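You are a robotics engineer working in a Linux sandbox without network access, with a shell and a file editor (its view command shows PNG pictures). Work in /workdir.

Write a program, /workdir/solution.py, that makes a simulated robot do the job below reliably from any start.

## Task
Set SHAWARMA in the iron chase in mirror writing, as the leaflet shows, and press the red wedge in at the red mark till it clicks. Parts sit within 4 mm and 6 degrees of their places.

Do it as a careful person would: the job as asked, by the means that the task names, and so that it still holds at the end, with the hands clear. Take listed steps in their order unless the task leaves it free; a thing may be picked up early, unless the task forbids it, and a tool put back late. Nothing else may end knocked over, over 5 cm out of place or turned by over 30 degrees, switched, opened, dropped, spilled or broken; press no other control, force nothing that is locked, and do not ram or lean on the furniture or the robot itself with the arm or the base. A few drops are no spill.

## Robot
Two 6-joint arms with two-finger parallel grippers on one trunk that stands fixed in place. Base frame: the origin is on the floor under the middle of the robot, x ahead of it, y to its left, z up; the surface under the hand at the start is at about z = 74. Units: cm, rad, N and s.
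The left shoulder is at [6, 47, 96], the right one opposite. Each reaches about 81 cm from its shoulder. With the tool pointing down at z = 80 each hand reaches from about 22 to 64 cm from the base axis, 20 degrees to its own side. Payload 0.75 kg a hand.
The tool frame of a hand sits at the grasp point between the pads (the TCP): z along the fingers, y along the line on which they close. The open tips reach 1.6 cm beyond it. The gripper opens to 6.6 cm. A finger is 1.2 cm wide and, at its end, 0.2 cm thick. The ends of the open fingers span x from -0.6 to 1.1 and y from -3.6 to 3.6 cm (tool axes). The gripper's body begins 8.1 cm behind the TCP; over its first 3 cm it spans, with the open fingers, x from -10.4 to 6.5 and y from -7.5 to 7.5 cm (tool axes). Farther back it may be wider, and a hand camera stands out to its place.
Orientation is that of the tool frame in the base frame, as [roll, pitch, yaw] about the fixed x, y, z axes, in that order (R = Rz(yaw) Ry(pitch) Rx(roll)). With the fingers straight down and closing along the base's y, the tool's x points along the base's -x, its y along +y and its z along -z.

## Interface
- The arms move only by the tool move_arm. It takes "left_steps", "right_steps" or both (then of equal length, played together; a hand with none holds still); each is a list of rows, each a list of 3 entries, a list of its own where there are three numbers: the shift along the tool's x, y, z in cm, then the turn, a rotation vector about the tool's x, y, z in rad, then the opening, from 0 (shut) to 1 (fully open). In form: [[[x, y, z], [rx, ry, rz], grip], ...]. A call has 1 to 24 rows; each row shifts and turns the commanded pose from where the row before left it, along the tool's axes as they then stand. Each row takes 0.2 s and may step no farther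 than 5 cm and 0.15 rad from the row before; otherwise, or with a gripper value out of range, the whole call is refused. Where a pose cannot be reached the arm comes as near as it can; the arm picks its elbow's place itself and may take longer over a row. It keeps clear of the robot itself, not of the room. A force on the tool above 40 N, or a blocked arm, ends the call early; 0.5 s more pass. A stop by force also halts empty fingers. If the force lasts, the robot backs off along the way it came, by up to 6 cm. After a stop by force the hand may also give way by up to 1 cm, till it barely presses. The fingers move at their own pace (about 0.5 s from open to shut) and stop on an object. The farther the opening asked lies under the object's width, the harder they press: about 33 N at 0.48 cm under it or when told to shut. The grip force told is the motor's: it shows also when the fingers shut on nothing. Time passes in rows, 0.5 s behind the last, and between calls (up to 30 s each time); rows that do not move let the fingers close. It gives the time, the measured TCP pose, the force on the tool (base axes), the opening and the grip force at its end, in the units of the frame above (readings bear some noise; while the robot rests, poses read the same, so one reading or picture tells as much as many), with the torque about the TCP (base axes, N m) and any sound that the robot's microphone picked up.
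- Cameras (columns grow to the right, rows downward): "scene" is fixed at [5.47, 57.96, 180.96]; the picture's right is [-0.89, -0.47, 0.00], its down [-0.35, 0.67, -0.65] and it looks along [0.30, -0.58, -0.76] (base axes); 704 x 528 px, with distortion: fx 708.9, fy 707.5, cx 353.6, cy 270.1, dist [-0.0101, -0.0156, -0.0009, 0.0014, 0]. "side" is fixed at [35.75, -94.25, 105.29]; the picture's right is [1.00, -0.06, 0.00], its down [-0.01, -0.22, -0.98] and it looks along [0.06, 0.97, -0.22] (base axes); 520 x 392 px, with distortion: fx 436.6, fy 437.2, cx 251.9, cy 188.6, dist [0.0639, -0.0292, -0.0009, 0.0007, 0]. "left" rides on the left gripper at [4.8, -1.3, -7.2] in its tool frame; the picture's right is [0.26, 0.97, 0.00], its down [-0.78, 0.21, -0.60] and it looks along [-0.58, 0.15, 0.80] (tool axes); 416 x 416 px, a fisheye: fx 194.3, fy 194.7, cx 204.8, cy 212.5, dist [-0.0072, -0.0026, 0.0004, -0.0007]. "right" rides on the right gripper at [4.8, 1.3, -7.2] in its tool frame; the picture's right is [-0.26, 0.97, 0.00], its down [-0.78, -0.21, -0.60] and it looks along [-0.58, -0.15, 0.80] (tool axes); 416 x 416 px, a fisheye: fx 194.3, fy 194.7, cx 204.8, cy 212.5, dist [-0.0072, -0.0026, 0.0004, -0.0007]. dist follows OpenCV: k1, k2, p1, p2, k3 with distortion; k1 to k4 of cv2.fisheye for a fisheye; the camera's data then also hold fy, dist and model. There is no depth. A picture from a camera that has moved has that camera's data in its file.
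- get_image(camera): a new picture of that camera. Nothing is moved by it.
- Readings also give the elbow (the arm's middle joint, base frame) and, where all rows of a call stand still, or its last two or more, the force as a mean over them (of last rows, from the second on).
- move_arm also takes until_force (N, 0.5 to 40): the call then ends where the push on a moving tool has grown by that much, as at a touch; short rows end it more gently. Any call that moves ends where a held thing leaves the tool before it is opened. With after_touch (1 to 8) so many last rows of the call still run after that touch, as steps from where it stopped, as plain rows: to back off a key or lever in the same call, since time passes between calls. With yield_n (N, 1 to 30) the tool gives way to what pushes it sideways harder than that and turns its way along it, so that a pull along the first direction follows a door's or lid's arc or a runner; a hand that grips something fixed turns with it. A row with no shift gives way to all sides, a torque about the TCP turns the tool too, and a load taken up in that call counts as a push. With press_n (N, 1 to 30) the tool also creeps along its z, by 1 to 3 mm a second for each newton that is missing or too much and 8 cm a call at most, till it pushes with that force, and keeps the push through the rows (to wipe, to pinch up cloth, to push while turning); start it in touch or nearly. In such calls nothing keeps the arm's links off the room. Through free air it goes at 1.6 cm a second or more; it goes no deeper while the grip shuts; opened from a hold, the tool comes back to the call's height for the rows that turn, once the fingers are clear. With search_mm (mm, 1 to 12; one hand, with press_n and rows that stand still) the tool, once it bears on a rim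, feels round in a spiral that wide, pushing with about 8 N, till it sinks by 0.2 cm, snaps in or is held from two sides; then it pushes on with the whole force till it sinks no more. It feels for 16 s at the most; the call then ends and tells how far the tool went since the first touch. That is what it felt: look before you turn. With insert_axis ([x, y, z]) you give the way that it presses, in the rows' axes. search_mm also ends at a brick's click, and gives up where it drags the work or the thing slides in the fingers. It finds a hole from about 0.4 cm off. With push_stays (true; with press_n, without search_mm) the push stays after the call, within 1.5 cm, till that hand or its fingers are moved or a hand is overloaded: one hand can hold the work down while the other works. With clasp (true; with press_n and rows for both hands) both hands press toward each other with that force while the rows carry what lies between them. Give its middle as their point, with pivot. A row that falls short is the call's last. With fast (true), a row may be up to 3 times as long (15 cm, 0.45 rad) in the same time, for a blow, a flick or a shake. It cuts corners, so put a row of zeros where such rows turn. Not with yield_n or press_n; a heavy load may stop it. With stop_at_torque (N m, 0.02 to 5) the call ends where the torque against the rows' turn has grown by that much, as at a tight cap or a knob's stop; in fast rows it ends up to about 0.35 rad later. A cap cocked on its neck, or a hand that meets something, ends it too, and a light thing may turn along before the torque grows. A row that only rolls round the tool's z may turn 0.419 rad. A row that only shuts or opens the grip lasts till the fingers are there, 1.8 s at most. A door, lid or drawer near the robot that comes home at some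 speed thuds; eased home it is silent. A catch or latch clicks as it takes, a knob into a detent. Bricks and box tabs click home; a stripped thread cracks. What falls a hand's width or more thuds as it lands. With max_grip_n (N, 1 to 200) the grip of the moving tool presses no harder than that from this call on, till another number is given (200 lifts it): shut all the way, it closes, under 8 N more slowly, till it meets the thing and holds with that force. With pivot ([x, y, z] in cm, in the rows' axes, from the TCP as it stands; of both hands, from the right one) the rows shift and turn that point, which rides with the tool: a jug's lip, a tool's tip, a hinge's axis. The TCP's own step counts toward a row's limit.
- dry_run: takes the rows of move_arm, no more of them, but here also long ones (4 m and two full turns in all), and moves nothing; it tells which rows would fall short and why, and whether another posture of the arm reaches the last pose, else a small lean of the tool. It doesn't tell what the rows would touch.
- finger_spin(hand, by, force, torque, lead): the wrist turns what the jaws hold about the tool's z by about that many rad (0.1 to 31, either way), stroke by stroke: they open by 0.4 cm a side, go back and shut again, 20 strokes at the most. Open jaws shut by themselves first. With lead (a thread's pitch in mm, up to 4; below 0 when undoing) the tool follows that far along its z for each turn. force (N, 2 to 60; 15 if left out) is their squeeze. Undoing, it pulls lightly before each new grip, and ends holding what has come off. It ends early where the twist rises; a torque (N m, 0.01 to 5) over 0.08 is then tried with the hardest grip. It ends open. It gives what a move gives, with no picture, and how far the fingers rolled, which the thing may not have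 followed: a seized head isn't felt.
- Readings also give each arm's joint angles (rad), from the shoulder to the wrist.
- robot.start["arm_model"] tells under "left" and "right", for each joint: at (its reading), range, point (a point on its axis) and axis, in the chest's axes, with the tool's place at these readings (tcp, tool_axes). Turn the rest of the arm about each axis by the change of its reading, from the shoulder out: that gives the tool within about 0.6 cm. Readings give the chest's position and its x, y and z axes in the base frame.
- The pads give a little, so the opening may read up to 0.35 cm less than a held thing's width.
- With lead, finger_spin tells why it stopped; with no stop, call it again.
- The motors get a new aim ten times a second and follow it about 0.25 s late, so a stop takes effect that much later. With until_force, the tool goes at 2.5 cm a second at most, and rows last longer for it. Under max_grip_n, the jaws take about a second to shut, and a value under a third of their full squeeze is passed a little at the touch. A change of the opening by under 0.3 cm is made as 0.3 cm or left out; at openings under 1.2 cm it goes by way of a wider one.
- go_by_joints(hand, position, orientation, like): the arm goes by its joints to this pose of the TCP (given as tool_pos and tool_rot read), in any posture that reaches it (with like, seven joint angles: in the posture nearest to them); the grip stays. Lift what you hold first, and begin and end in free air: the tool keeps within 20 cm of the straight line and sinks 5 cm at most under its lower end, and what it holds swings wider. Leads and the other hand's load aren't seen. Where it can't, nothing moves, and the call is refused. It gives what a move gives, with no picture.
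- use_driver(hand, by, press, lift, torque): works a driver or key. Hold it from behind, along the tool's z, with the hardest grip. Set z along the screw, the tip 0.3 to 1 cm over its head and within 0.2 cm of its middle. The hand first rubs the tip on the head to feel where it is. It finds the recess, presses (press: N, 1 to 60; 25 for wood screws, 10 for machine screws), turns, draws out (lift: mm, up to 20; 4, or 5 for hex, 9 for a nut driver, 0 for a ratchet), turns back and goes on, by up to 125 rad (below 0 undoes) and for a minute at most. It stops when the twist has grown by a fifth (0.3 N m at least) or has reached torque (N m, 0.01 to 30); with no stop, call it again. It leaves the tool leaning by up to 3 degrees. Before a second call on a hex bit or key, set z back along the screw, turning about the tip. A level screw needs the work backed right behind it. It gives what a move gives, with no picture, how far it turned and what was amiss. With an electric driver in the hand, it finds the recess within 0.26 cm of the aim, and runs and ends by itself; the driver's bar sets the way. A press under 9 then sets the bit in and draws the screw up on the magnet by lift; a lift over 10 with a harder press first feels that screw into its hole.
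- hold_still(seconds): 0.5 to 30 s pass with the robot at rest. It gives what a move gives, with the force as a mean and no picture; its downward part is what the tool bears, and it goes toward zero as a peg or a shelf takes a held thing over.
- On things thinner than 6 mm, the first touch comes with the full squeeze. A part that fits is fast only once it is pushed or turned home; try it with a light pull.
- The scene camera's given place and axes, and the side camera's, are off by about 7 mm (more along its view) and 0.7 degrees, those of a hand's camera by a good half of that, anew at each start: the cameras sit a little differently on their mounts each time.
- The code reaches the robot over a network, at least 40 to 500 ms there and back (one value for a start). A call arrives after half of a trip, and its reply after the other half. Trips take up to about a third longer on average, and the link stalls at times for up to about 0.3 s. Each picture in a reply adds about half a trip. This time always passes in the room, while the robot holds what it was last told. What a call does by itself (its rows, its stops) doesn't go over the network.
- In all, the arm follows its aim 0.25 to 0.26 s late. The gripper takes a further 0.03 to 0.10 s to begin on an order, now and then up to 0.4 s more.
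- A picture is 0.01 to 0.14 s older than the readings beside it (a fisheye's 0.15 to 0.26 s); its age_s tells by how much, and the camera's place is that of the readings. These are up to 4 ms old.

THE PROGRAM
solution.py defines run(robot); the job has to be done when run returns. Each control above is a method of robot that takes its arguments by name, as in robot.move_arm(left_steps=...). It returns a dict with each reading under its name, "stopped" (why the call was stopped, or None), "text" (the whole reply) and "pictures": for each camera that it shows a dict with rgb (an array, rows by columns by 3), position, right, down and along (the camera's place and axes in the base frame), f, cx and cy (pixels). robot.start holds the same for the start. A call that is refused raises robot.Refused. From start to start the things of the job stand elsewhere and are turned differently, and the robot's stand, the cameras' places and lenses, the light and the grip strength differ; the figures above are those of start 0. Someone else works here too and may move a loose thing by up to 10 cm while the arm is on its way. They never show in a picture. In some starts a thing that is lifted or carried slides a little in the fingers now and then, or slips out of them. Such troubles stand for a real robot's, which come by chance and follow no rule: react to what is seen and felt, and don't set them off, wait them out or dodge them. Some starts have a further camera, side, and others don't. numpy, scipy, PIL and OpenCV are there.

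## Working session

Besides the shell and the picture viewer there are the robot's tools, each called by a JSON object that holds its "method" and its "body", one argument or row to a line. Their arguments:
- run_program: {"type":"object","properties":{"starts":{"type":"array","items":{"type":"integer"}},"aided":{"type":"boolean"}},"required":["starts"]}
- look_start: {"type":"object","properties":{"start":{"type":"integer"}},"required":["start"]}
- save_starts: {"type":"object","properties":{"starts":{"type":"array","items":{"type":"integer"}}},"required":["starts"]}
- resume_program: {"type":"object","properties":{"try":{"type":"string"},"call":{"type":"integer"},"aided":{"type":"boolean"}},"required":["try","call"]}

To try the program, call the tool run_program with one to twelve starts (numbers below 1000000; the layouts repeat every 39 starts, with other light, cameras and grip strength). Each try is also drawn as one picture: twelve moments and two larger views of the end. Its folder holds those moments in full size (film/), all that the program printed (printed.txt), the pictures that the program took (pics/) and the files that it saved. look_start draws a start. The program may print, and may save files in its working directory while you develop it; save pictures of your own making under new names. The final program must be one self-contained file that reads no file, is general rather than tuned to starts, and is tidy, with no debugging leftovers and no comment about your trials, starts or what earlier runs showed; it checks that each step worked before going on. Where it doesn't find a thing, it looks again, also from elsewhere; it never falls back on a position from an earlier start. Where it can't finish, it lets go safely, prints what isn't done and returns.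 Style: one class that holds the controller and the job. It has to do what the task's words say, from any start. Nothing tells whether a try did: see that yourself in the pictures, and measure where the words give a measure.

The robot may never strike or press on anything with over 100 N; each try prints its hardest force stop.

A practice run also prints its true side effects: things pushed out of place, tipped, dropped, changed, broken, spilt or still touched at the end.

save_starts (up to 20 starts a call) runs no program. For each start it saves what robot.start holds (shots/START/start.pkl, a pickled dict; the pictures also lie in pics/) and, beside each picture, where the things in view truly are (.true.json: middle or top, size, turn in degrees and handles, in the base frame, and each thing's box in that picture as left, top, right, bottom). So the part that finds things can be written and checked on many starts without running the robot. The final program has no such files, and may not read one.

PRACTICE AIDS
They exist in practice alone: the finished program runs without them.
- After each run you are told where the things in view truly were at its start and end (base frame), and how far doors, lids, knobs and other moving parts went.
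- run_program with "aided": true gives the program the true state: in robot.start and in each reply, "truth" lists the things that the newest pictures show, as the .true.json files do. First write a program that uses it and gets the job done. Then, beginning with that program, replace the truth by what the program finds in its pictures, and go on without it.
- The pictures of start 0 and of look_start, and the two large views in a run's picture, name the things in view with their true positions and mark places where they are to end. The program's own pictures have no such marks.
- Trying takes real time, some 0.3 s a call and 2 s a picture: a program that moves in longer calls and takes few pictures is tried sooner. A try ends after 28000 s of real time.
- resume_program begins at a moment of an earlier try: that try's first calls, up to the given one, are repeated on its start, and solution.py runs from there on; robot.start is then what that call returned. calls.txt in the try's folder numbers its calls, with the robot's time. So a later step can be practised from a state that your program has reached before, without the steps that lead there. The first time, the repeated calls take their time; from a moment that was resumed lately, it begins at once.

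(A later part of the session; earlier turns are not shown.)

{"method": "run_program", "body": {
  "starts": [9],
  "aided": true
}}

```text
start 9: the program ran to its end; ended at 74 s after 78 calls; force stops 0; side effects: none; picture: runs/004_start9/film.png
truly, at the start (base frame, cm): letter s block middle [49.5, 0.0, 76.3], turned -174.0 degrees; letter h block middle [20.2, 5.2, 76.3], turned 153.0 degrees; letter a block middle [47.6, -18.0, 76.3], turned -14.0 degrees; letter w block middle [30.2, 15.0, 76.3], turned 80.0 degrees; letter a block middle [20.8, 23.9, 76.3], turned -14.0 degrees; letter r block middle [31.4, -31.7, 76.3], turned -29.0 degrees; letter m block middle [22.8, -20.2, 76.3], turned 73.0 degrees; letter a block middle [21.2, 14.3, 76.3], turned 108.0 degrees; red wedge middle [44.4, -25.7, 77.1], turned -109.0 degrees; iron chase middle [38.5, -3.0, 76.3], turned -90.0 degrees; type kit board middle [35.5, -3.0, 74.6], turned -90.0 degrees; letter e block middle [25.5, -3.0, 76.3], turned -85.0 degrees; letter n block middle [43.0, 23.0, 76.3], turned -97.0 degrees; type leaflet middle [72.5, -12.6, 87.3], turned -90.0 degrees
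truly, at the end (base frame, cm): letter s block middle [49.5, 0.0, 76.3], turned -174.0 degrees; letter h block middle [20.2, 5.2, 76.3], turned 153.0 degrees; letter a block middle [47.6, -18.0, 76.3], turned -14.0 degrees; letter w block middle [30.2, 15.0, 76.3], turned 80.0 degrees; letter a block middle [20.8, 23.9, 76.3], turned -14.0 degrees; letter r block middle [31.4, -31.7, 76.3], turned -29.0 degrees; letter m block middle [22.8, -20.2, 76.3], turned 73.0 degrees; letter a block middle [21.2, 14.3, 76.3], turned 108.0 degrees; red wedge middle [44.4, -25.7, 77.1], turned -109.0 degrees; iron chase middle [38.5, -3.0, 76.3], turned -90.0 degrees; type kit board middle [35.5, -3.0, 74.6], turned -90.0 degrees; letter e block middle [25.5, -3.0, 76.3], turned -85.0 degrees; letter n block middle [43.0, 23.0, 76.3], turned -97.0 degrees; type leaflet middle [72.5, -12.6, 87.3], turned -90.0 degrees
27, 0.012, 1.574]
right_ft_force: [-7.1, -8.5, 2.6]
right_torque: [-0.16, 0.15, 0.01]
right_opening: 6.59
right_grasp_force: 0.1
right_joint angles: [0.846, 0.621, 0.0, 1.417, 0.003, 1.122, 2.412]
right_elbow: [20.82, -30.3, 116.9]
chest position: [-0.0, 0.01, 96.01]
chest axes: [[1.0, 0.0, 0.0], [0.0, 1.0, 0.0], [0.0, 0.0, 1.0]]
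0.54 real 55.5 [38.27, -10.41, 83.45] [-3.129, 0.01, 1.574] [-5.8, -8.3, 1.1] 6.59 [0.846, 0.623, 0.0, 1.414, 0.003, 1.121, 2.412] None []
time: 55.5
left_tool_pos: [34.96, 5.23, 96.65]
left_tool_rot: [3.133, -0.011, -3.14]
left_ft_force: [-0.7, 0.5, -0.3]
left_mean force: [0.23, -0.08, 0.05]
left_torque: [-0.01, 0.0, 0.02]
left_opening: 6.59
left_grasp_force: 0.0
left_joint angles: [0.963, 0.567, 0.0, 1.054, 0.003, 1.534, 0.963]
left_elbow: [18.1, 29.69, 118.1]
right_tool_pos: [38.27, -10.41, 83.45]
right_tool_rot: [-3.129, 0.01, 1.574]
right_ft_force: [-5.8, -8.3, 1.1]
right_mean force: [-7.06, -8.73, 1.84]
right_torque: [-0.2, 0.13, 0.04]
right_opening: 6.59
right_grasp_force: 0.0
right_joint angles: [0.846, 0.623, 0.0, 1.414, 0.003, 1.121, 2.412]
right_elbow: [20.82, -30.3, 116.9]
chest position: [-0.0, 0.01, 96.01]
chest axes: [[1.0, 0.0, 0.0], [0.0, 1.0, 0.0], [0.0, 0.0, 1.0]]
0.92 real 56.7 [38.28, -10.38, 83.45] [-3.129, 0.01, 1.574] [-6.6, -7.6, 1.7] 6.59 [0.846, 0.623, 0.0, 1.414, 0.003, 1.121, 2.412] None []
1.28 real 59.8 [38.41, -10.3, 83.38] [3.136, -0.012, -1.58] [-4.7, -4.6, 0.5] 6.59 [0.85, 0.627, 0.0, 1.41, -0.005, 1.119, -0.712] None []
0.91 real 61.1 [38.52, -10.14, 80.82] [3.138, -0.01, -1.574] [1.0, 1.2, 3.2] 6.59 [0.85, 0.672, 0.0, 1.421, -0.005, 1.059, -0.717] None []
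1.19 real 63.3 [47.14, -18.05, 80.43] [-3.133, -0.012, -3.134] [-10.9, -7.6, 2.2] 6.59 [0.613, 0.717, 0.0, 1.349, 0.002, 1.091, 0.606] None []
1.07 real 64.5 [46.75, -18.36, 81.26] [-3.108, -0.047, -3.138] [-0.1, 0.6, -6.3] 6.59 [0.613, 0.716, 0.0, 1.325, 0.002, 1.161, 0.607] None []
0.49 real 65.8 [43.82, -25.78, 81.18] [-3.119, -0.042, 3.14] [9.4, 6.6, -4.5] 6.59 [0.511, 0.525, 0.0, 1.682, 0.0, 0.983, 0.511] None []
1.20 real 68.1 [43.8, -26.0, 81.18] [3.104, -0.023, -1.573] [8.3, 5.0, -4.3] 6.59 [0.508, 0.52, 0.0, 1.691, -0.002, 0.976, -1.061] None []
1.45 real 70.5 [38.4, 6.03, 81.75] [-3.138, -0.004, 1.574] [1.7, -2.3, 5.1] 6.59 [0.902, 0.752, 0.0, 1.232, 0.0, 1.161, -0.667] None []
1.64 real 74.0 [38.34, 6.21, 81.33] [3.133, 0.012, -1.576] [-2.9, 4.3, 2.0] 6.59 [0.901, 0.761, 0.0, 1.234, 0.0, 1.161, 2.464] None []
mm 0.09111547470092773
```

```bash
cd /workdir; ls -R runs | head -80
```

```text
runs:
003_start37
004_start9

runs/003_start37:
pics

runs/003_start37/pics:
000_left.json
000_left.png
000_right.json
000_right.png
000_scene.json
000_scene.png
000_side.json
000_side.png

runs/004_start9:
calls.txt
film
film.png
pics
printed.txt
solution.py

runs/004_start9/film:
00_0s.png
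01_5s.png
02_16s.png
03_21s.png
04_27s.png
05_37s.png
06_43s.png
07_51s.png
08_57s.png
09_63s.png
10_74s.png
11_74s.png

runs/004_start9/pics:
000_left.json
000_left.png
000_right.json
000_right.png
000_scene.json
000_scene.png
000_side.json
000_side.png
066_right.json
066_right.png
067_scene.json
067_scene.png
071_right.json
071_right.png
075_right.json
075_right.png
077_right.json
077_right.png
080_right.json
080_right.png
083_right.json
083_right.png
085_right.json
085_right.png
088_left.json
088_left.png
091_left.json
091_left.png
```

```bash
cd /workdir; grep -v -E '^(left_|right_|chest|time:)' runs/004_start9/printed.txt | cut -c1-420 | head -90; head -5 runs/004_start9/calls.txt; python3 -c "
import cv2,numpy as np,glob
fs=sorted(glob.glob('runs/004_start9/pics/0[7-9]*.png'))
ims=[cv2.resize(cv2.imread(f),None,fx=1.4,fy=1.4,interpolation=cv2.INTER_CUBIC) for f in fs]
ims.append(ims[0]*0)
cv2.imwrite('v/b.png',np.vstack([np.hstack(ims[i:i+3]) for i in range(0,9,3)]))
"
```

```text
/workdir/runs/004_start9 2 ['Refused', 'start']
dict_keys(['stopped', 'text', 'time', 'left_tool_pos', 'left_tool_rot', 'left_ft_force', 'left_torque', 'left_opening', 'left_grasp_force', 'left_joint angles', 'left_elbow', 'right_tool_pos', 'right_tool_rot', 'right_ft_force', 'right_torque', 'right_opening', 'right_grasp_force', 'right_joint angles', 'right_elbow', 'chest position', 'chest axes', 'truth', 'pictures', 'arm_model'])
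[{'name': 'letter s block', 'centre': [49.5, 0.0, 76.3], 'size': [2.0, 3.6, 2.3], 'yaw': -174.0, 'tilt': 0, 'foot_top_z': [75.2, 77.5]}, {'name': 'letter h block', 'centre': [20.2, 5.2, 76.3], 'size': [2.4, 3.6, 2.3], 'yaw': 153.0, 'tilt': 0, 'foot_top_z': [75.2, 77.5]}, {'name': 'letter a block', 'centre': [47.6, -18.0, 76.3], 'size': [2.6, 3.6, 2.3], 'yaw': -14.0, 'tilt': 0, 'foot_top_z': [75.2, 77.5]}, {'name': 'l
0.36 real 0.8 [36.09, -27.07, 106.13] [-3.137, -0.009, -3.141] [0.3, 0.8, 0.9] 6.59 [0.585, 0.012, 0.0, 1.553, 0.0, 1.587, 0.585] None []
right joints allow a turn about the tool's z of: [2.443, -3.491]
dict_keys(['stopped', 'text', 'time', 'left_tool_pos', 'left_tool_rot', 'left_ft_force', 'left_mean force', 'left_torque', 'left_opening', 'left_grasp_force', 'left_joint angles', 'left_elbow', 'right_tool_pos', 'right_tool_rot', 'right_ft_force', 'right_mean force', 'right_torque', 'right_opening', 'right_grasp_force', 'right_joint angles', 'right_elbow', "right joints allow a turn about the tool's z of", 'chest pos
0.33 real 1.7 [36.09, -27.07, 106.13] [-3.137, -0.009, -3.141] [0.5, 0.9, 1.6] 6.59 [0.585, 0.012, 0.0, 1.553, 0.0, 1.587, 0.585] None []
0.33 real 2.6 [36.09, -27.07, 106.12] [-3.137, -0.009, -3.141] [1.5, 1.2, 0.8] 6.59 [0.585, 0.012, 0.0, 1.553, 0.0, 1.587, 0.585] None []
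0.35 real 3.5 [36.09, -27.08, 106.12] [-3.137, -0.009, -3.141] [1.1, 1.2, 1.7] 6.59 [0.585, 0.01, 0.0, 1.555, 0.0, 1.587, 0.585] None []
down 10
0.64 real 5.2 [35.98, -27.11, 96.47] [3.14, 0.003, -3.14] [-0.7, 1.3, 4.4] 6.59 [0.585, 0.047, 0.0, 1.836, 0.0, 1.255, 0.583] None []
right joints allow a turn about the tool's z of: [2.443, -3.491]
0.65 real 6.1 [36.02, -27.15, 96.39] [3.14, 0.003, -3.14] [0.3, 0.8, 4.4] 6.59 [0.585, 0.047, 0.0, 1.84, 0.0, 1.251, 0.583] None []
0.44 real 7.0 [36.01, -27.16, 96.37] [3.14, 0.003, -3.14] [0.0, 1.1, 3.7] 6.59 [0.585, 0.049, 0.0, 1.84, 0.0, 1.251, 0.583] None []
0.32 real 7.9 [36.0, -27.17, 96.35] [3.14, 0.002, -3.14] [0.0, -0.1, 3.8] 6.59 [0.585, 0.049, 0.0, 1.84, 0.0, 1.251, 0.583] None []
small 0 1
0.33 real 8.8 [35.97, -27.18, 96.32] [3.14, 0.002, 3.141] [-0.9, -0.4, 1.4] 6.59 [0.585, 0.049, 0.0, 1.84, 0.0, 1.251, 0.583] None []
0.33 real 9.7 [35.9, -27.2, 96.26] [3.142, 0.0, 3.142] [2.2, 0.8, 2.9] 6.59 [0.585, 0.049, 0.0, 1.843, 0.0, 1.251, 0.583] None []
0.35 real 10.6 [35.88, -27.21, 96.23] [3.142, -0.002, 3.142] [3.2, 1.8, 3.4] 6.59 [0.585, 0.049, 0.0, 1.843, 0.0, 1.251, 0.583] None []
0.58 real 11.5 [35.76, -27.26, 96.08] [-3.139, -0.004, -3.141] [5.9, 2.6, 1.3] 6.59 [0.585, 0.049, 0.0, 1.848, 0.0, 1.251, 0.585] None []
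0.34 real 12.4 [35.68, -27.33, 95.97] [-3.136, -0.007, 3.141] [6.4, 2.6, 1.6] 6.59 [0.585, 0.049, 0.0, 1.852, 0.0, 1.251, 0.585] None []
0.33 real 13.3 [35.53, -27.29, 95.89] [-3.134, -0.01, -3.142] [6.7, 2.9, 1.8] 6.59 [0.588, 0.049, 0.0, 1.855, 0.0, 1.25, 0.586] None []
0.32 real 14.2 [35.47, -27.2, 95.89] [-3.134, -0.01, -3.142] [5.2, 3.2, 2.2] 6.59 [0.592, 0.049, 0.0, 1.855, 0.0, 1.25, 0.59] None []
0.36 real 15.0 [35.46, -27.2, 95.88] [-3.134, -0.01, -3.142] [6.0, 2.4, 1.4] 6.59 [0.592, 0.049, 0.0, 1.855, 0.002, 1.25, 0.59] None []
small 0 -1
0.33 real 15.9 [35.44, -27.21, 95.87] [-3.134, -0.01, -3.142] [4.3, 3.3, 2.2] 6.59 [0.592, 0.049, 0.0, 1.857, 0.002, 1.25, 0.59] None []
0.58 real 16.8 [35.44, -27.21, 95.87] [-3.134, -0.01, -3.142] [1.3, 1.4, -0.2] 6.59 [0.592, 0.049, 0.0, 1.857, 0.002, 1.25, 0.59] None []
0.33 real 17.7 [35.44, -27.21, 95.88] [-3.134, -0.01, -3.142] [-2.7, -1.4, -2.6] 6.59 [0.592, 0.047, 0.0, 1.857, 0.002, 1.25, 0.59] None []
0.33 real 18.6 [35.47, -27.21, 95.91] [-3.137, -0.01, -3.14] [-6.1, -2.8, -3.7] 6.59 [0.592, 0.047, 0.0, 1.855, 0.002, 1.25, 0.588] None []
0.34 real 19.5 [35.56, -27.14, 96.04] [-3.138, -0.007, -3.14] [-6.1, -3.0, -4.0] 6.59 [0.592, 0.047, 0.0, 1.85, 0.002, 1.251, 0.588] None []
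0.34 real 20.4 [35.58, -27.14, 96.06] [-3.138, -0.007, -3.14] [-5.3, -3.3, -4.2] 6.59 [0.592, 0.049, 0.0, 1.85, 0.002, 1.251, 0.588] None []
0.32 real 21.3 [35.7, -27.19, 96.2] [-3.14, -0.005, -3.14] [-7.1, -4.1, -4.1] 6.59 [0.588, 0.049, 0.0, 1.845, 0.002, 1.255, 0.586] None []
0.57 real 22.2 [35.85, -27.21, 96.32] [-3.14, -0.003, -3.14] [-8.1, -5.2, -2.9] 6.59 [0.585, 0.049, 0.0, 1.841, 0.002, 1.257, 0.583] None []
small 1 1
0.34 real 23.1 [35.89, -27.19, 96.37] [-3.142, -0.002, -3.14] [-7.5, -5.6, -3.8] 6.59 [0.585, 0.049, 0.0, 1.84, 0.002, 1.257, 0.583] None []
0.34 real 24.0 [35.97, -27.12, 96.36] [-3.142, -0.002, -3.14] [-8.0, -5.1, -2.7] 6.59 [0.585, 0.052, 0.0, 1.834, 0.002, 1.258, 0.583] None []
0.35 real 24.9 [36.03, -27.05, 96.45] [-3.142, -0.002, 3.141] [-7.7, -4.8, -3.0] 6.59 [0.586, 0.052, 0.0, 1.831, 0.002, 1.26, 0.585] None []
0.35 real 25.8 [35.98, -26.97, 96.46] [-3.142, -0.002, 3.141] [-7.6, -6.3, -2.9] 6.59 [0.588, 0.054, 0.0, 1.829, 0.002, 1.26, 0.588] None []
0.34 real 26.7 [35.99, -26.96, 96.47] [-3.142, -0.002, 3.141] [-6.4, -5.1, -3.2] 6.59 [0.59, 0.054, 0.0, 1.829, 0.002, 1.262, 0.588] None []
0.58 real 27.6 [35.92, -26.85, 96.43] [-3.142, -0.002, 3.141] [-6.6, -5.3, -1.3] 6.59 [0.592, 0.056, 0.0, 1.827, 0.002, 1.262, 0.592] None []
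0.33 real 28.4 [36.03, -26.68, 96.42] [-3.142, -0.002, 3.141] [-7.0, -5.7, -3.5] 6.59 [0.595, 0.059, 0.0, 1.822, 0.002, 1.262, 0.593] None []
0.35 real 29.4 [35.99, -26.6, 96.38] [-3.142, -0.003, 3.141] [-6.0, -4.9, -1.9] 6.59 [0.597, 0.061, 0.0, 1.822, 0.002, 1.262, 0.595] None []
small 1 -1
0.33 real 30.3 [36.0, -26.59, 96.38] [-3.142, -0.003, 3.141] [-4.9, -4.1, -0.8] 6.59 [0.597, 0.063, 0.0, 1.822, 0.002, 1.262, 0.595] None []
0.33 real 31.2 [36.0, -26.58, 96.38] [-3.142, -0.003, 3.141] [-1.1, -0.4, 0.0] 6.59 [0.597, 0.063, 0.0, 1.82, 0.002, 1.262, 0.595] None []
0.32 real 32.0 [36.0, -26.58, 96.38] [-3.142, -0.003, 3.141] [0.2, 1.8, 2.2] 6.59 [0.597, 0.063, 0.0, 1.82, 0.002, 1.262, 0.595] None []
0.57 real 32.9 [36.03, -26.64, 96.37] [-3.14, -0.003, -3.14] [-0.8, 0.6, 1.3] 6.59 [0.595, 0.063, 0.0, 1.822, 0.002, 1.262, 0.593] None []
0.31 real 33.8 [36.05, -26.7, 96.36] [-3.14, -0.003, -3.14] [1.7, 2.1, 3.1] 6.59 [0.593, 0.063, 0.0, 1.822, 0.002, 1.262, 0.59] None []
0.36 real 34.7 [36.05, -26.72, 96.34] [-3.14, -0.003, -3.14] [0.8, 2.3, 2.6] 6.59 [0.592, 0.063, 0.0, 1.822, 0.002, 1.262, 0.59] None []
0.34 real 35.6 [36.11, -26.82, 96.31] [-3.14, -0.003, -3.14] [3.8, 2.2, 3.3] 6.59 [0.59, 0.063, 0.0, 1.822, 0.002, 1.262, 0.586] None []
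0.32 real 36.5 [36.02, -27.0, 96.15] [-3.136, -0.009, -3.14] [4.0, 2.2, 3.7] 6.59 [0.586, 0.063, 0.0, 1.829, 0.002, 1.262, 0.585] None []
small 2 1
0.36 real 37.4 [36.06, -27.03, 96.13] [-3.138, -0.009, -3.14] [3.0, 3.7, 3.3] 6.59 [0.585, 0.063, 0.0, 1.829, 0.002, 1.26, 0.583] None []
0.59 real 38.3 [36.04, -27.04, 96.02] [-3.138, -0.009, -3.14] [3.7, 3.3, 3.7] 6.59 [0.585, 0.063, 0.0, 1.833, 0.002, 1.255, 0.583] None []
0.32 real 39.2 [36.09, -27.02, 96.0] [-3.14, -0.005, -3.141] [2.6, 2.4, 3.1] 6.59 [0.585, 0.063, 0.0, 1.834, 0.002, 1.251, 0.583] None []
0.32 real 40.1 [36.01, -27.08, 95.92] [-3.138, -0.007, 3.141] [4.5, 2.2, 2.9] 6.59 [0.585, 0.063, 0.0, 1.838, 0.002, 1.251, 0.583] None []
0.32 real 41.0 [36.04, -27.05, 95.9] [-3.14, -0.005, -3.141] [2.6, 2.2, 3.1] 6.59 [0.585, 0.063, 0.0, 1.838, 0.002, 1.248, 0.583] None []
0.33 real 41.9 [35.97, -27.1, 95.71] [-3.138, -0.007, -3.141] [3.9, 2.9, 3.2] 6.59 [0.585, 0.063, 0.0, 1.845, 0.002, 1.243, 0.583] None []
0.33 real 42.8 [35.98, -27.09, 95.69] [-3.14, -0.007, -3.141] [3.2, 3.2, 3.1] 6.59 [0.585, 0.063, 0.0, 1.845, 0.002, 1.241, 0.583] None []
0.59 real 43.7 [36.02, -27.07, 95.67] [-3.14, -0.004, -3.141] [2.8, 1.2, 4.5] 6.59 [0.585, 0.063, 0.0, 1.845, 0.002, 1.237, 0.583] None []
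small 2 -1
0.32 real 44.6 [36.01, -27.08, 95.66] [-3.14, -0.006, -3.141] [-1.5, -1.2, 0.8] 6.59 [0.585, 0.063, 0.0, 1.847, 0.002, 1.237, 0.583] None []
0.33 real 45.5 [35.99, -27.09, 95.66] [-3.14, -0.006, -3.141] [-2.2, -1.0, -2.1] 6.59 [0.585, 0.063, 0.0, 1.847, 0.002, 1.239, 0.583] None []
0.32 real 46.4 [35.95, -27.12, 95.66] [-3.138, -0.007, 3.142] [-2.3, -2.4, -1.4] 6.59 [0.585, 0.063, 0.0, 1.847, 0.002, 1.243, 0.583] None []
0.32 real 47.3 [35.95, -27.12, 95.67] [-3.138, -0.007, 3.142] [-2.7, -0.5, -2.5] 6.59 [0.585, 0.063, 0.0, 1.845, 0.002, 1.243, 0.583] None []
0.32 real 48.1 [35.92, -27.15, 95.68] [-3.136, -0.011, 3.141] [-0.7, -1.1, -2.0] 6.59 [0.585, 0.063, 0.0, 1.845, 0.002, 1.246, 0.583] None []
0.56 real 49.0 [35.88, -27.17, 95.7] [-3.134, -0.012, -3.142] [-3.8, -1.6, -3.6] 6.59 [0.585, 0.063, 0.0, 1.845, 0.002, 1.25, 0.583] None []
0.32 real 49.9 [35.85, -27.19, 95.74] [-3.135, -0.015, -3.142] [-3.6, -2.3, -4.3] 6.59 [0.585, 0.063, 0.0, 1.843, 0.002, 1.253, 0.583] None []
0.32 real 50.8 [35.87, -27.19, 95.82] [-3.135, -0.015, -3.142] [-3.9, -3.8, -3.9] 6.59 [0.585, 0.063, 0.0, 1.841, 0.002, 1.255, 0.583] None []
0.4772605895996094 dict_keys(['stopped', 'text', 'taken', 'truth', 'pictures']) taken
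0.651209831237793
0.164658784866333 {'stopped': None, 'text': 'right hand would fall short: row 1 (row 1: joint 2 at its end (1 is at the shoulder); short by 4.2 cm and 0.0 rad; no clear posture reaches the last pose from here; it does with the tool turned by [0.367, -0.367, 0.0] rad about the base axes)', 'right hand would fall short': 'row 1 (row 1: joint 2 at its end (1 is at the shoulder); short by 4.2 cm and 0.0 rad; no clear pos
0.81 real 53.8 [38.26, -10.45, 83.44] [-3.127, 0.012, 1.574] [-7.1, -8.5, 2.6] 6.59 [0.846, 0.621, 0.0, 1.417, 0.003, 1.122, 2.412] None []
0.54 real 55.5 [38.27, -10.41, 83.45] [-3.129, 0.01, 1.574] [-5.8, -8.3, 1.1] 6.59 [0.846, 0.623, 0.0, 1.414, 0.003, 1.121, 2.412] None []
0.92 real 56.7 [38.28, -10.38, 83.45] [-3.129, 0.01, 1.574] [-6.6, -7.6, 1.7] 6.59 [0.846, 0.623, 0.0, 1.414, 0.003, 1.121, 2.412] None []
1.28 real 59.8 [38.41, -10.3, 83.38] [3.136, -0.012, -1.58] [-4.7, -4.6, 0.5] 6.59 [0.85, 0.627, 0.0, 1.41, -0.005, 1.119, -0.712] None []
0.91 real 61.1 [38.52, -10.14, 80.82] [3.138, -0.01, -1.574] [1.0, 1.2, 3.2] 6.59 [0.85, 0.672, 0.0, 1.421, -0.005, 1.059, -0.717] None []
1.19 real 63.3 [47.14, -18.05, 80.43] [-3.133, -0.012, -3.134] [-10.9, -7.6, 2.2] 6.59 [0.613, 0.717, 0.0, 1.349, 0.002, 1.091, 0.606] None []
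1.07 real 64.5 [46.75, -18.36, 81.26] [-3.108, -0.047, -3.138] [-0.1, 0.6, -6.3] 6.59 [0.613, 0.716, 0.0, 1.325, 0.002, 1.161, 0.607] None []
0.49 real 65.8 [43.82, -25.78, 81.18] [-3.119, -0.042, 3.14] [9.4, 6.6, -4.5] 6.59 [0.511, 0.525, 0.0, 1.682, 0.0, 0.983, 0.511] None []
1.20 real 68.1 [43.8, -26.0, 81.18] [3.104, -0.023, -1.573] [8.3, 5.0, -4.3] 6.59 [0.508, 0.52, 0.0, 1.691, -0.002, 0.976, -1.061] None []
1.45 real 70.5 [38.4, 6.03, 81.75] [-3.138, -0.004, 1.574] [1.7, -2.3, 5.1] 6.59 [0.902, 0.752, 0.0, 1.232, 0.0, 1.161, -0.667] None []
1.64 real 74.0 [38.34, 6.21, 81.33] [3.133, 0.012, -1.576] [-2.9, 4.3, 2.0] 6.59 [0.901, 0.761, 0.0, 1.234, 0.0, 1.161, 2.464] None []
mm 0.09111547470092773
1 0.8 s move_arm
2 1.7 s move_arm
3 2.6 s move_arm
4 3.5 s move_arm
5 5.2 s move_arm
```

View /workdir/v/b.png

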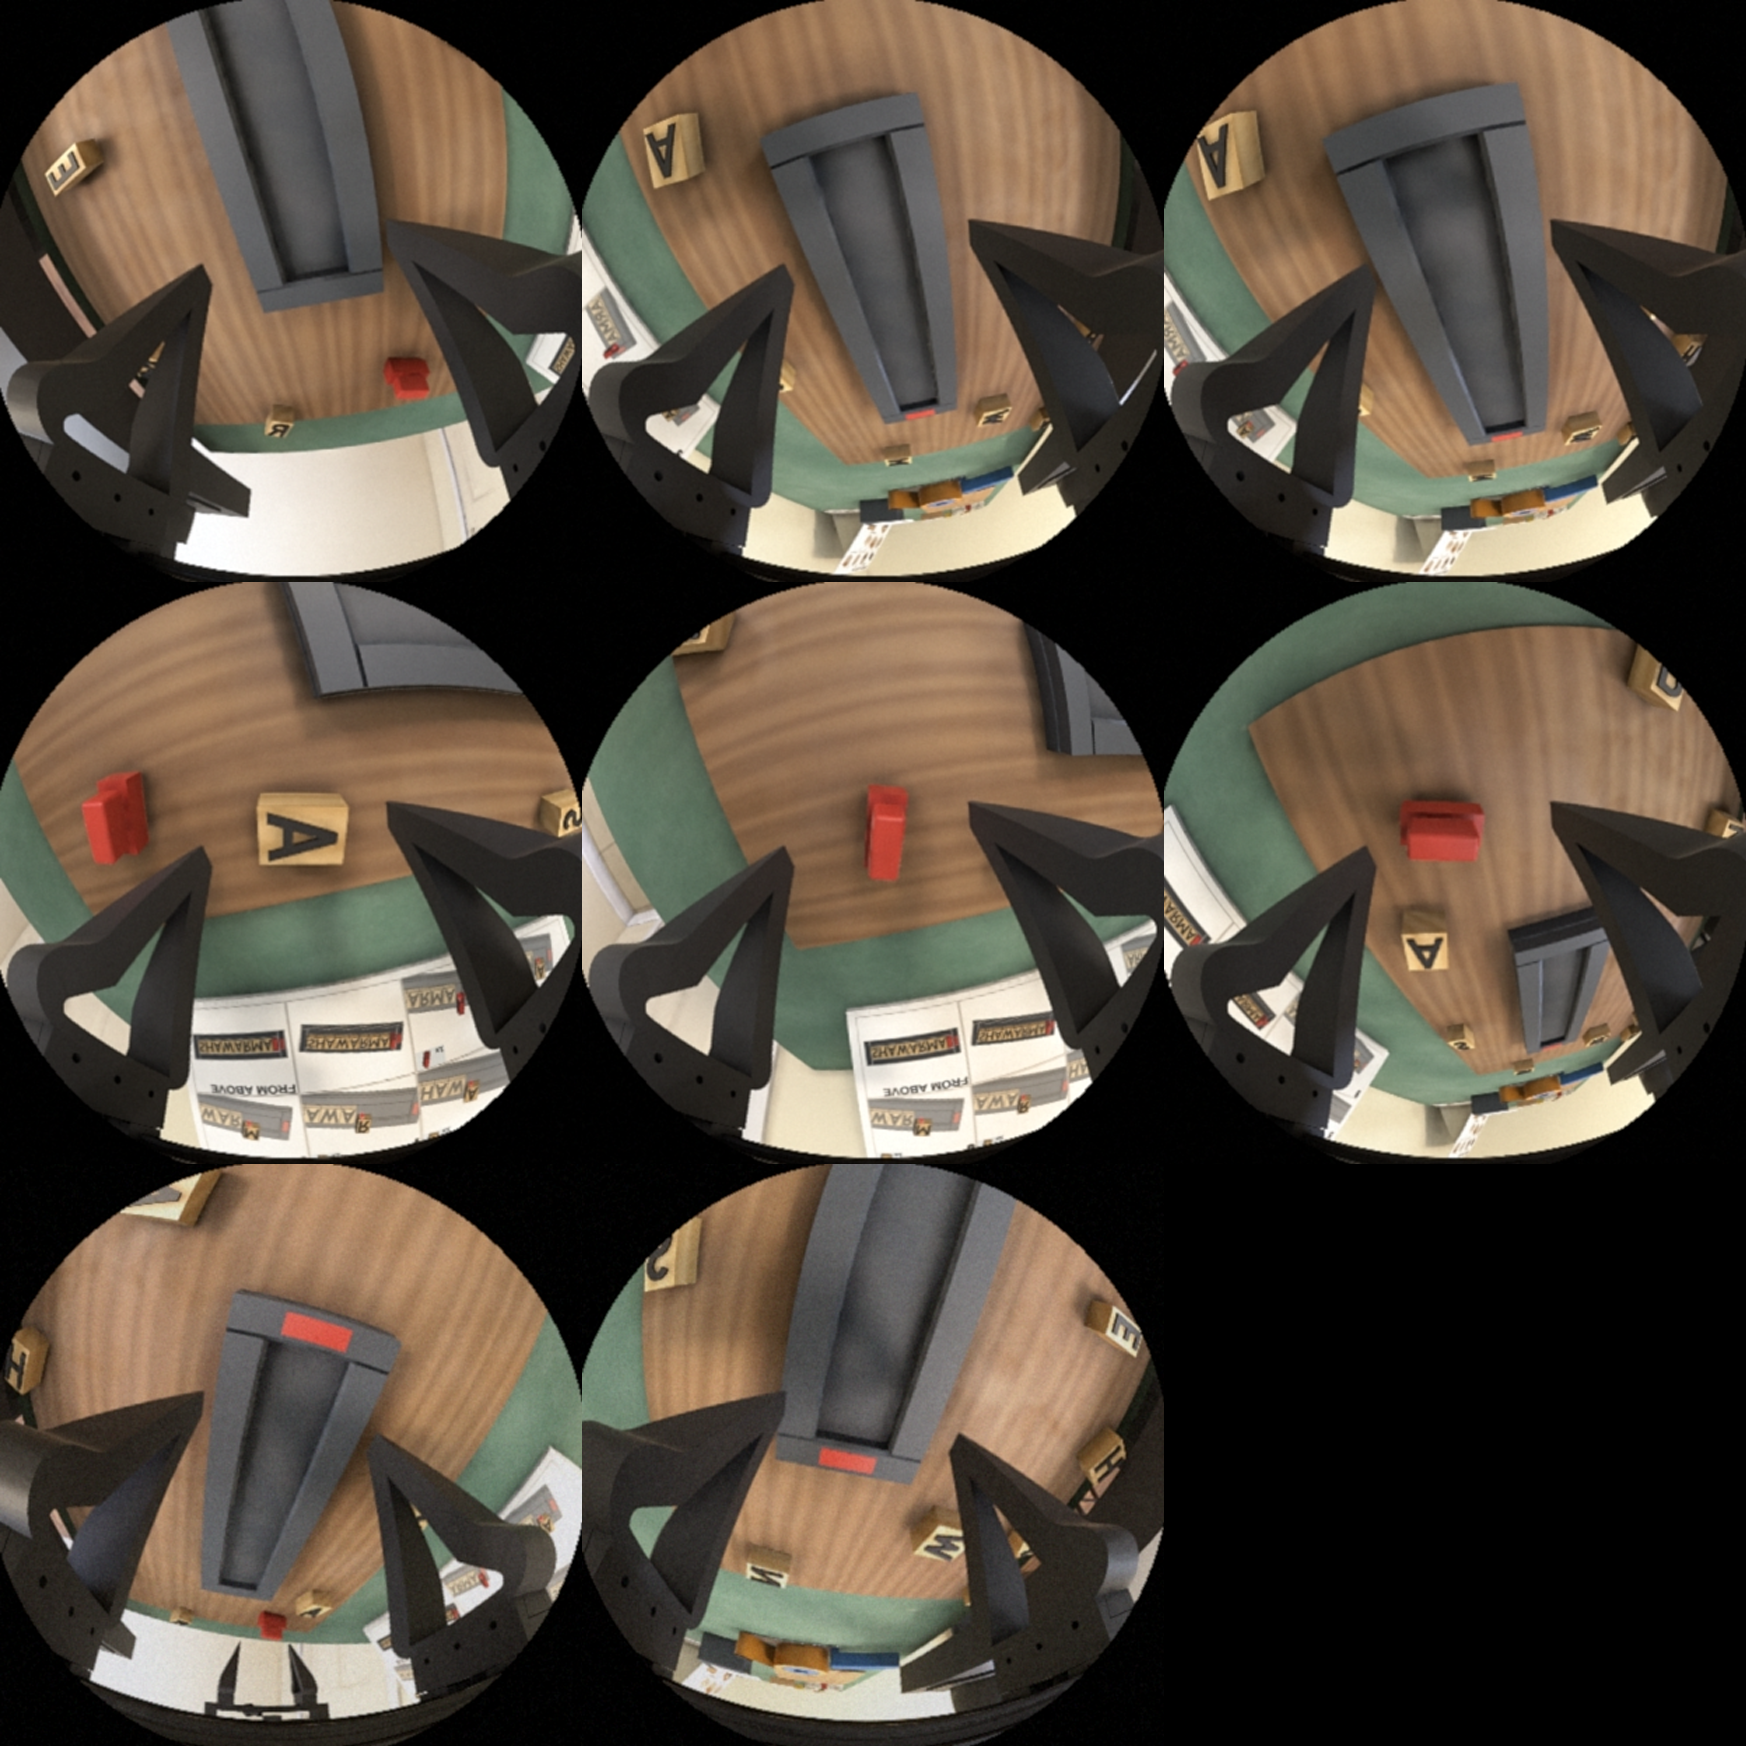

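```bash
cd /workdir; cat > exp/kin.py <<'E'
import numpy as np, time, pickle, os, sys
from scipy.spatial.transform import Rotation as Rot
np.set_printoptions(precision=3,suppress=True,linewidth=200)
def rx(a): return Rot.from_rotvec([a,0,0]).as_matrix()
def ry(a): return Rot.from_rotvec([0,a,0]).as_matrix()
def rz(a): return Rot.from_rotvec([0,0,a]).as_matrix()
def pose(R,p):
    T=np.eye(4); T[:3,:3]=R; T[:3,3]=p; return T
R0=np.array([[0,0,1.],[0,1,0],[-1,0,0]])
SH={'left':np.array([6,47,96.]),'right':np.array([6,-47,96.])}
SG={'left':np.array([-1,1,1,-1,1,-1.]),'right':np.ones(6)}
UP=np.array([5.955,0,30.]); LF=30.; LT=19.974
def fk(h,a):
    R1=rz(a[0]); R2=R1@ry(a[1]); e=SH[h]+R2@UP; R3=R2@ry(a[2]-np.pi/2); w=e+R3[:,0]*LF
    R=R3@rx(a[3])@ry(a[4])@rx(a[5])@R0
    return pose(R,w+R[:,2]*LT)
def ik(h,T):
    w=T[:3,3]-T[:3,2]*LT-SH[h]; a1=np.arctan2(w[1],w[0]); r=np.hypot(w[0],w[1]); d=np.linalg.norm(w); LU=np.linalg.norm(UP)
    A=np.arccos(np.clip((LU**2+d*d-LF**2)/(2*LU*d),-1,1)); B=np.arccos(np.clip((LF**2+d*d-LU**2)/(2*LF*d),-1,1)); el=np.arctan2(w[2],r)
    a2=np.arctan2(UP[2],UP[0])-el-A; p=B-el; a3=p-a2+np.pi/2
    M=(rz(a1)@ry(p)).T@T[:3,:3]@R0.T
    a5=np.arccos(np.clip(M[0,0],-1,1)); a4=np.arctan2(M[1,0],-M[2,0]); a6=np.arctan2(M[0,1],M[0,2])
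    return np.array([a1,a2,a3,a4,a5,a6])
def readT(r,h): return pose(Rot.from_euler('xyz',r[h+'_tool_rot']).as_matrix(),r[h+'_tool_pos'])
def readq(r,h): return np.delete(np.array(r[h+'_joint angles']),2)*SG[h]
def down(yaw,p,tilt=0): return pose(rz(yaw)@rx(np.pi)@ry(tilt),p)
def rows(A,B,g,step=2.5,rstep=.14,n=1):
    D=np.linalg.inv(A)@B; v=Rot.from_matrix(D[:3,:3]).as_rotvec()
    n=int(max(n,np.ceil(np.linalg.norm(D[:3,3])/step),np.ceil(np.linalg.norm(v)/rstep)))
    return [[(Rot.from_rotvec(-v*i/n).apply(D[:3,3]/n)).tolist(),(v/n).tolist(),g] for i in range(n)]
class X:
    def __init__(s,robot):
        s.robot=robot; s.r=robot.start; s.cmd={h:readT(s.r,h) for h in SH}; s.g={h:1. for h in SH}; s.log=[]; s.pics=[]; s.tag=''
    def rec(s,kind,h):
        s.log.append(dict(kind=kind,h=h,tag=s.tag,cmd=s.cmd[h].copy(),r={k:v for k,v in s.r.items() if k not in('pictures','truth')}))
    def jump(s,h,T):
        s.r=s.robot.go_by_joints(hand=h,position=T[:3,3].tolist(),orientation=Rot.from_matrix(T[:3,:3]).as_euler('xyz').tolist()); s.cmd[h]=T.copy(); s.rec('jump',h)
    def move(s,h,T,g=None,n=1,**kw):
        if g is not None: s.g[h]=g
        rw=rows(s.cmd[h],T,s.g[h],n=n)
        for i in range(0,len(rw),24): s.r=s.robot.move_arm(**{h+'_steps':rw[i:i+24]},**kw)
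        s.cmd[h]=T.copy(); s.rec('move',h)
        if s.r['stopped']: print('STOPPED',s.tag,s.r['stopped'])
    def pic(s,c):
        r=s.robot.get_image(camera=c); p=dict(r['pictures'][c]); p.update(cam=c,tag=s.tag,truth=r.get('truth'),r={k:v for k,v in s.r.items() if k not in('pictures','truth')}); s.pics.append(p); return p
    def save(s): pickle.dump(dict(log=s.log,pics=s.pics,truth=s.robot.start.get('truth')),open('data.pkl','wb'))
E
cat > exp/e2.py <<'E'
def run(robot):
    x=X(robot)
    x.move('left',down(np.pi,[32,40,100]))
    for h,T0 in (('right',down(-np.pi/2,[43,-8,88])),):
        x.tag='go'; x.jump(h,T0); q0=ik(h,T0)
        for j in range(6):
            x.tag=f'j{j}'
            st=[.004,.012,.006,.006,.006,.006][j]
            for k in list(range(1,4))+list(range(2,-9,-1))+list(range(-7,1)):
                q=q0.copy(); q[j]+=k*st; x.move(h,fk(h,q))
        x.tag='jumpz'
        for dz in (0,1,2,3,4,5,4,3,2,1,0,0,-.2,-.4):
            T=T0.copy(); T[2,3]+=dz; x.jump(h,T)
        x.tag='movez'
        for dz in (0,5,5,5,5,0,0,0,0):
            T=T0.copy(); T[2,3]+=dz; x.move(h,T)
    x.save()
E
cat exp/kin.py exp/e2.py > solution.py
```

```text
(no output)
```

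{"method": "run_program", "body": {
  "starts": [9,12,3],
  "aided": true
}}

```text
start 9: the program ran to its end; ended at 146 s after 157 calls; force stops 0; side effects: none; picture: runs/005_start9/film.png
truly, at the start (base frame, cm): letter s block middle [49.5, 0.0, 76.3], turned -174.0 degrees; letter h block middle [20.2, 5.2, 76.3], turned 153.0 degrees; letter a block middle [47.6, -18.0, 76.3], turned -14.0 degrees; letter w block middle [30.2, 15.0, 76.3], turned 80.0 degrees; letter a block middle [20.8, 23.9, 76.3], turned -14.0 degrees; letter r block middle [31.4, -31.7, 76.3], turned -29.0 degrees; letter m block middle [22.8, -20.2, 76.3], turned 73.0 degrees; letter a block middle [21.2, 14.3, 76.3], turned 108.0 degrees; red wedge middle [44.4, -25.7, 77.1], turned -109.0 degrees; iron chase middle [38.5, -3.0, 76.3], turned -90.0 degrees; type kit board middle [35.5, -3.0, 74.6], turned -90.0 degrees; letter e block middle [25.5, -3.0, 76.3], turned -85.0 degrees; letter n block middle [43.0, 23.0, 76.3], turned -97.0 degrees; type leaflet middle [72.5, -12.6, 87.3], turned -90.0 degrees
truly, at the end (base frame, cm): letter s block middle [49.5, 0.0, 76.3], turned -174.0 degrees; letter h block middle [20.2, 5.2, 76.3], turned 153.0 degrees; letter a block middle [47.6, -18.0, 76.3], turned -14.0 degrees; letter w block middle [30.2, 15.0, 76.3], turned 80.0 degrees; letter a block middle [20.8, 23.9, 76.3], turned -14.0 degrees; letter r block middle [31.4, -31.7, 76.3], turned -29.0 degrees; letter m block middle [22.8, -20.2, 76.3], turned 73.0 degrees; letter a block middle [21.2, 14.3, 76.3], turned 108.0 degrees; red wedge middle [44.4, -25.7, 77.1], turned -109.0 degrees; iron chase middle [38.5, -3.0, 76.3], turned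 -90.0 degrees; type kit board middle [35.5, -3.0, 74.6], turned -90.0 degrees; letter e block middle [25.5, -3.0, 76.3], turned -85.0 degrees; type leaflet middle [72.5, -12.6, 87.3], turned -90.0 degrees; blue tape gun middle [34.9, 57.9, 76.9], turned 10.0 degrees; letter n block middle [43.0, 23.0, 76.3], turned -97.0 degrees; address label middle [53.0, 71.5, 81.5], turned -90.0 degrees

start 12: the program ran to its end; ended at 139 s after 157 calls; force stops 0; side effects: none; picture: runs/005_start12/film.png
truly, at the start (base frame, cm): letter s block middle [28.7, 17.7, 76.3], turned 175.0 degrees; letter h block middle [31.9, 4.4, 76.3], turned 119.0 degrees; letter a block middle [57.5, 3.5, 76.3], turned 175.0 degrees; letter w block middle [37.2, -28.4, 76.3], turned 134.0 degrees; letter a block middle [39.5, 7.8, 76.3], turned 104.0 degrees; letter r block middle [31.2, -10.5, 76.3], turned -173.0 degrees; letter m block middle [56.4, -16.1, 76.3], turned 27.0 degrees; letter a block middle [40.5, 14.1, 76.3], turned -108.0 degrees; red wedge middle [50.8, -26.9, 77.1], turned -179.0 degrees; letter e block middle [35.5, -3.0, 76.3], turned -85.0 degrees; iron chase middle [48.5, -3.0, 76.3], turned -90.0 degrees; type kit board middle [45.5, -3.0, 74.6], turned -90.0 degrees; letter n block middle [53.0, 23.0, 76.3], turned -97.0 degrees
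truly, at the end (base frame, cm): letter s block middle [28.7, 17.7, 76.3], turned 175.0 degrees; letter h block middle [31.9, 4.4, 76.3], turned 119.0 degrees; letter a block middle [57.5, 3.5, 76.3], turned 175.0 degrees; letter w block middle [37.2, -28.4, 76.3], turned 134.0 degrees; letter a block middle [39.5, 7.8, 76.3], turned 104.0 degrees; letter r block middle [31.2, -10.5, 76.3], turned -173.0 degrees; letter m block middle [56.4, -16.1, 76.3], turned 27.0 degrees; letter a block middle [40.5, 14.1, 76.3], turned -108.0 degrees; red wedge middle [50.8, -26.9, 77.1], turned -179.0 degrees; iron chase middle [48.5, -3.0, 76.3], turned -90.0 degrees; type kit board middle [45.5, -3.0, 74.6], turned -90.0 degrees; letter e block middle [35.5, -3.0, 76.3], turned -85.0 degrees; blue tape gun middle [44.9, 57.9, 76.9], turned 10.0 degrees; letter n block middle [53.0, 23.0, 76.3], turned -97.0 degrees; type leaflet middle [77.5, 8.7, 87.3], turned -95.0 degrees

start 3: the program ran to its end; ended at 141 s after 157 calls; force stops 0; side effects: none; picture: runs/005_start3/film.png
truly, at the start (base frame, cm): letter s block middle [28.4, 7.8, 76.3], turned 126.0 degrees; letter h block middle [31.6, 33.0, 76.3], turned -28.0 degrees; letter a block middle [53.3, -9.9, 76.3], turned -84.0 degrees; letter w block middle [41.8, 31.0, 76.3], turned -110.0 degrees; letter a block middle [52.5, 16.7, 76.3], turned 149.0 degrees; letter r block middle [57.4, -14.5, 76.3], turned 110.0 degrees; letter m block middle [40.6, -7.1, 76.3], turned 142.0 degrees; letter a block middle [54.0, 7.9, 76.3], turned 4.0 degrees; red wedge middle [52.3, -16.4, 77.1], turned -152.0 degrees; letter e block middle [30.5, 12.0, 76.3], turned -85.0 degrees; iron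 chase middle [43.5, 12.0, 76.3], turned -90.0 degrees; type kit board middle [40.5, 12.0, 74.6], turned -90.0 degrees; letter n block middle [48.0, 38.0, 76.3], turned -97.0 degrees; type leaflet middle [69.3, 13.7, 87.3], turned -91.0 degrees
truly, at the end (base frame, cm): letter s block middle [28.4, 7.8, 76.3], turned 126.0 degrees; letter h block middle [31.6, 33.0, 76.3], turned -28.0 degrees; letter a block middle [53.3, -9.9, 76.3], turned -84.0 degrees; letter w block middle [41.8, 31.0, 76.3], turned -110.0 degrees; letter a block middle [52.5, 16.7, 76.3], turned 149.0 degrees; letter r block middle [57.4, -14.5, 76.3], turned 110.0 degrees; letter m block middle [40.6, -7.1, 76.3], turned 142.0 degrees; letter a block middle [54.0, 7.9, 76.3], turned 4.0 degrees; red wedge middle [52.3, -16.4, 77.1], turned -152.0 degrees; iron chase middle [43.5, 12.0, 76.3], turned -90.0 degrees; type kit board middle [40.5, 12.0, 74.6], turned -90.0 degrees; letter e block middle [30.5, 12.0, 76.3], turned -85.0 degrees; letter n block middle [48.0, 38.0, 76.3], turned -97.0 degrees; type leaflet middle [69.3, 13.7, 87.3], turned -91.0 degrees; blue tape gun middle [39.9, 72.9, 76.9], turned 10.0 degrees
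```

```bash
cd /workdir; ls runs; python3 -c "import matplotlib; print(matplotlib.__version__)"; python3 -c "import numba"; python3 -c "import torch"
```

```text
003_start37
004_start9
005_start12
005_start3
005_start9Traceback (most recent call last):
  File "<string>", line 1, in <module>
    import matplotlib; print(matplotlib.__version__)
    ^^^^^^^^^^^^^^^^^
ModuleNotFoundError: No module named 'matplotlib'
Traceback (most recent call last):
  File "<string>", line 1, in <module>
    import numba
ModuleNotFoundError: No module named 'numba'
Traceback (most recent call last):
  File "<string>", line 1, in <module>
    import torch
ModuleNotFoundError: No module named 'torch'
```

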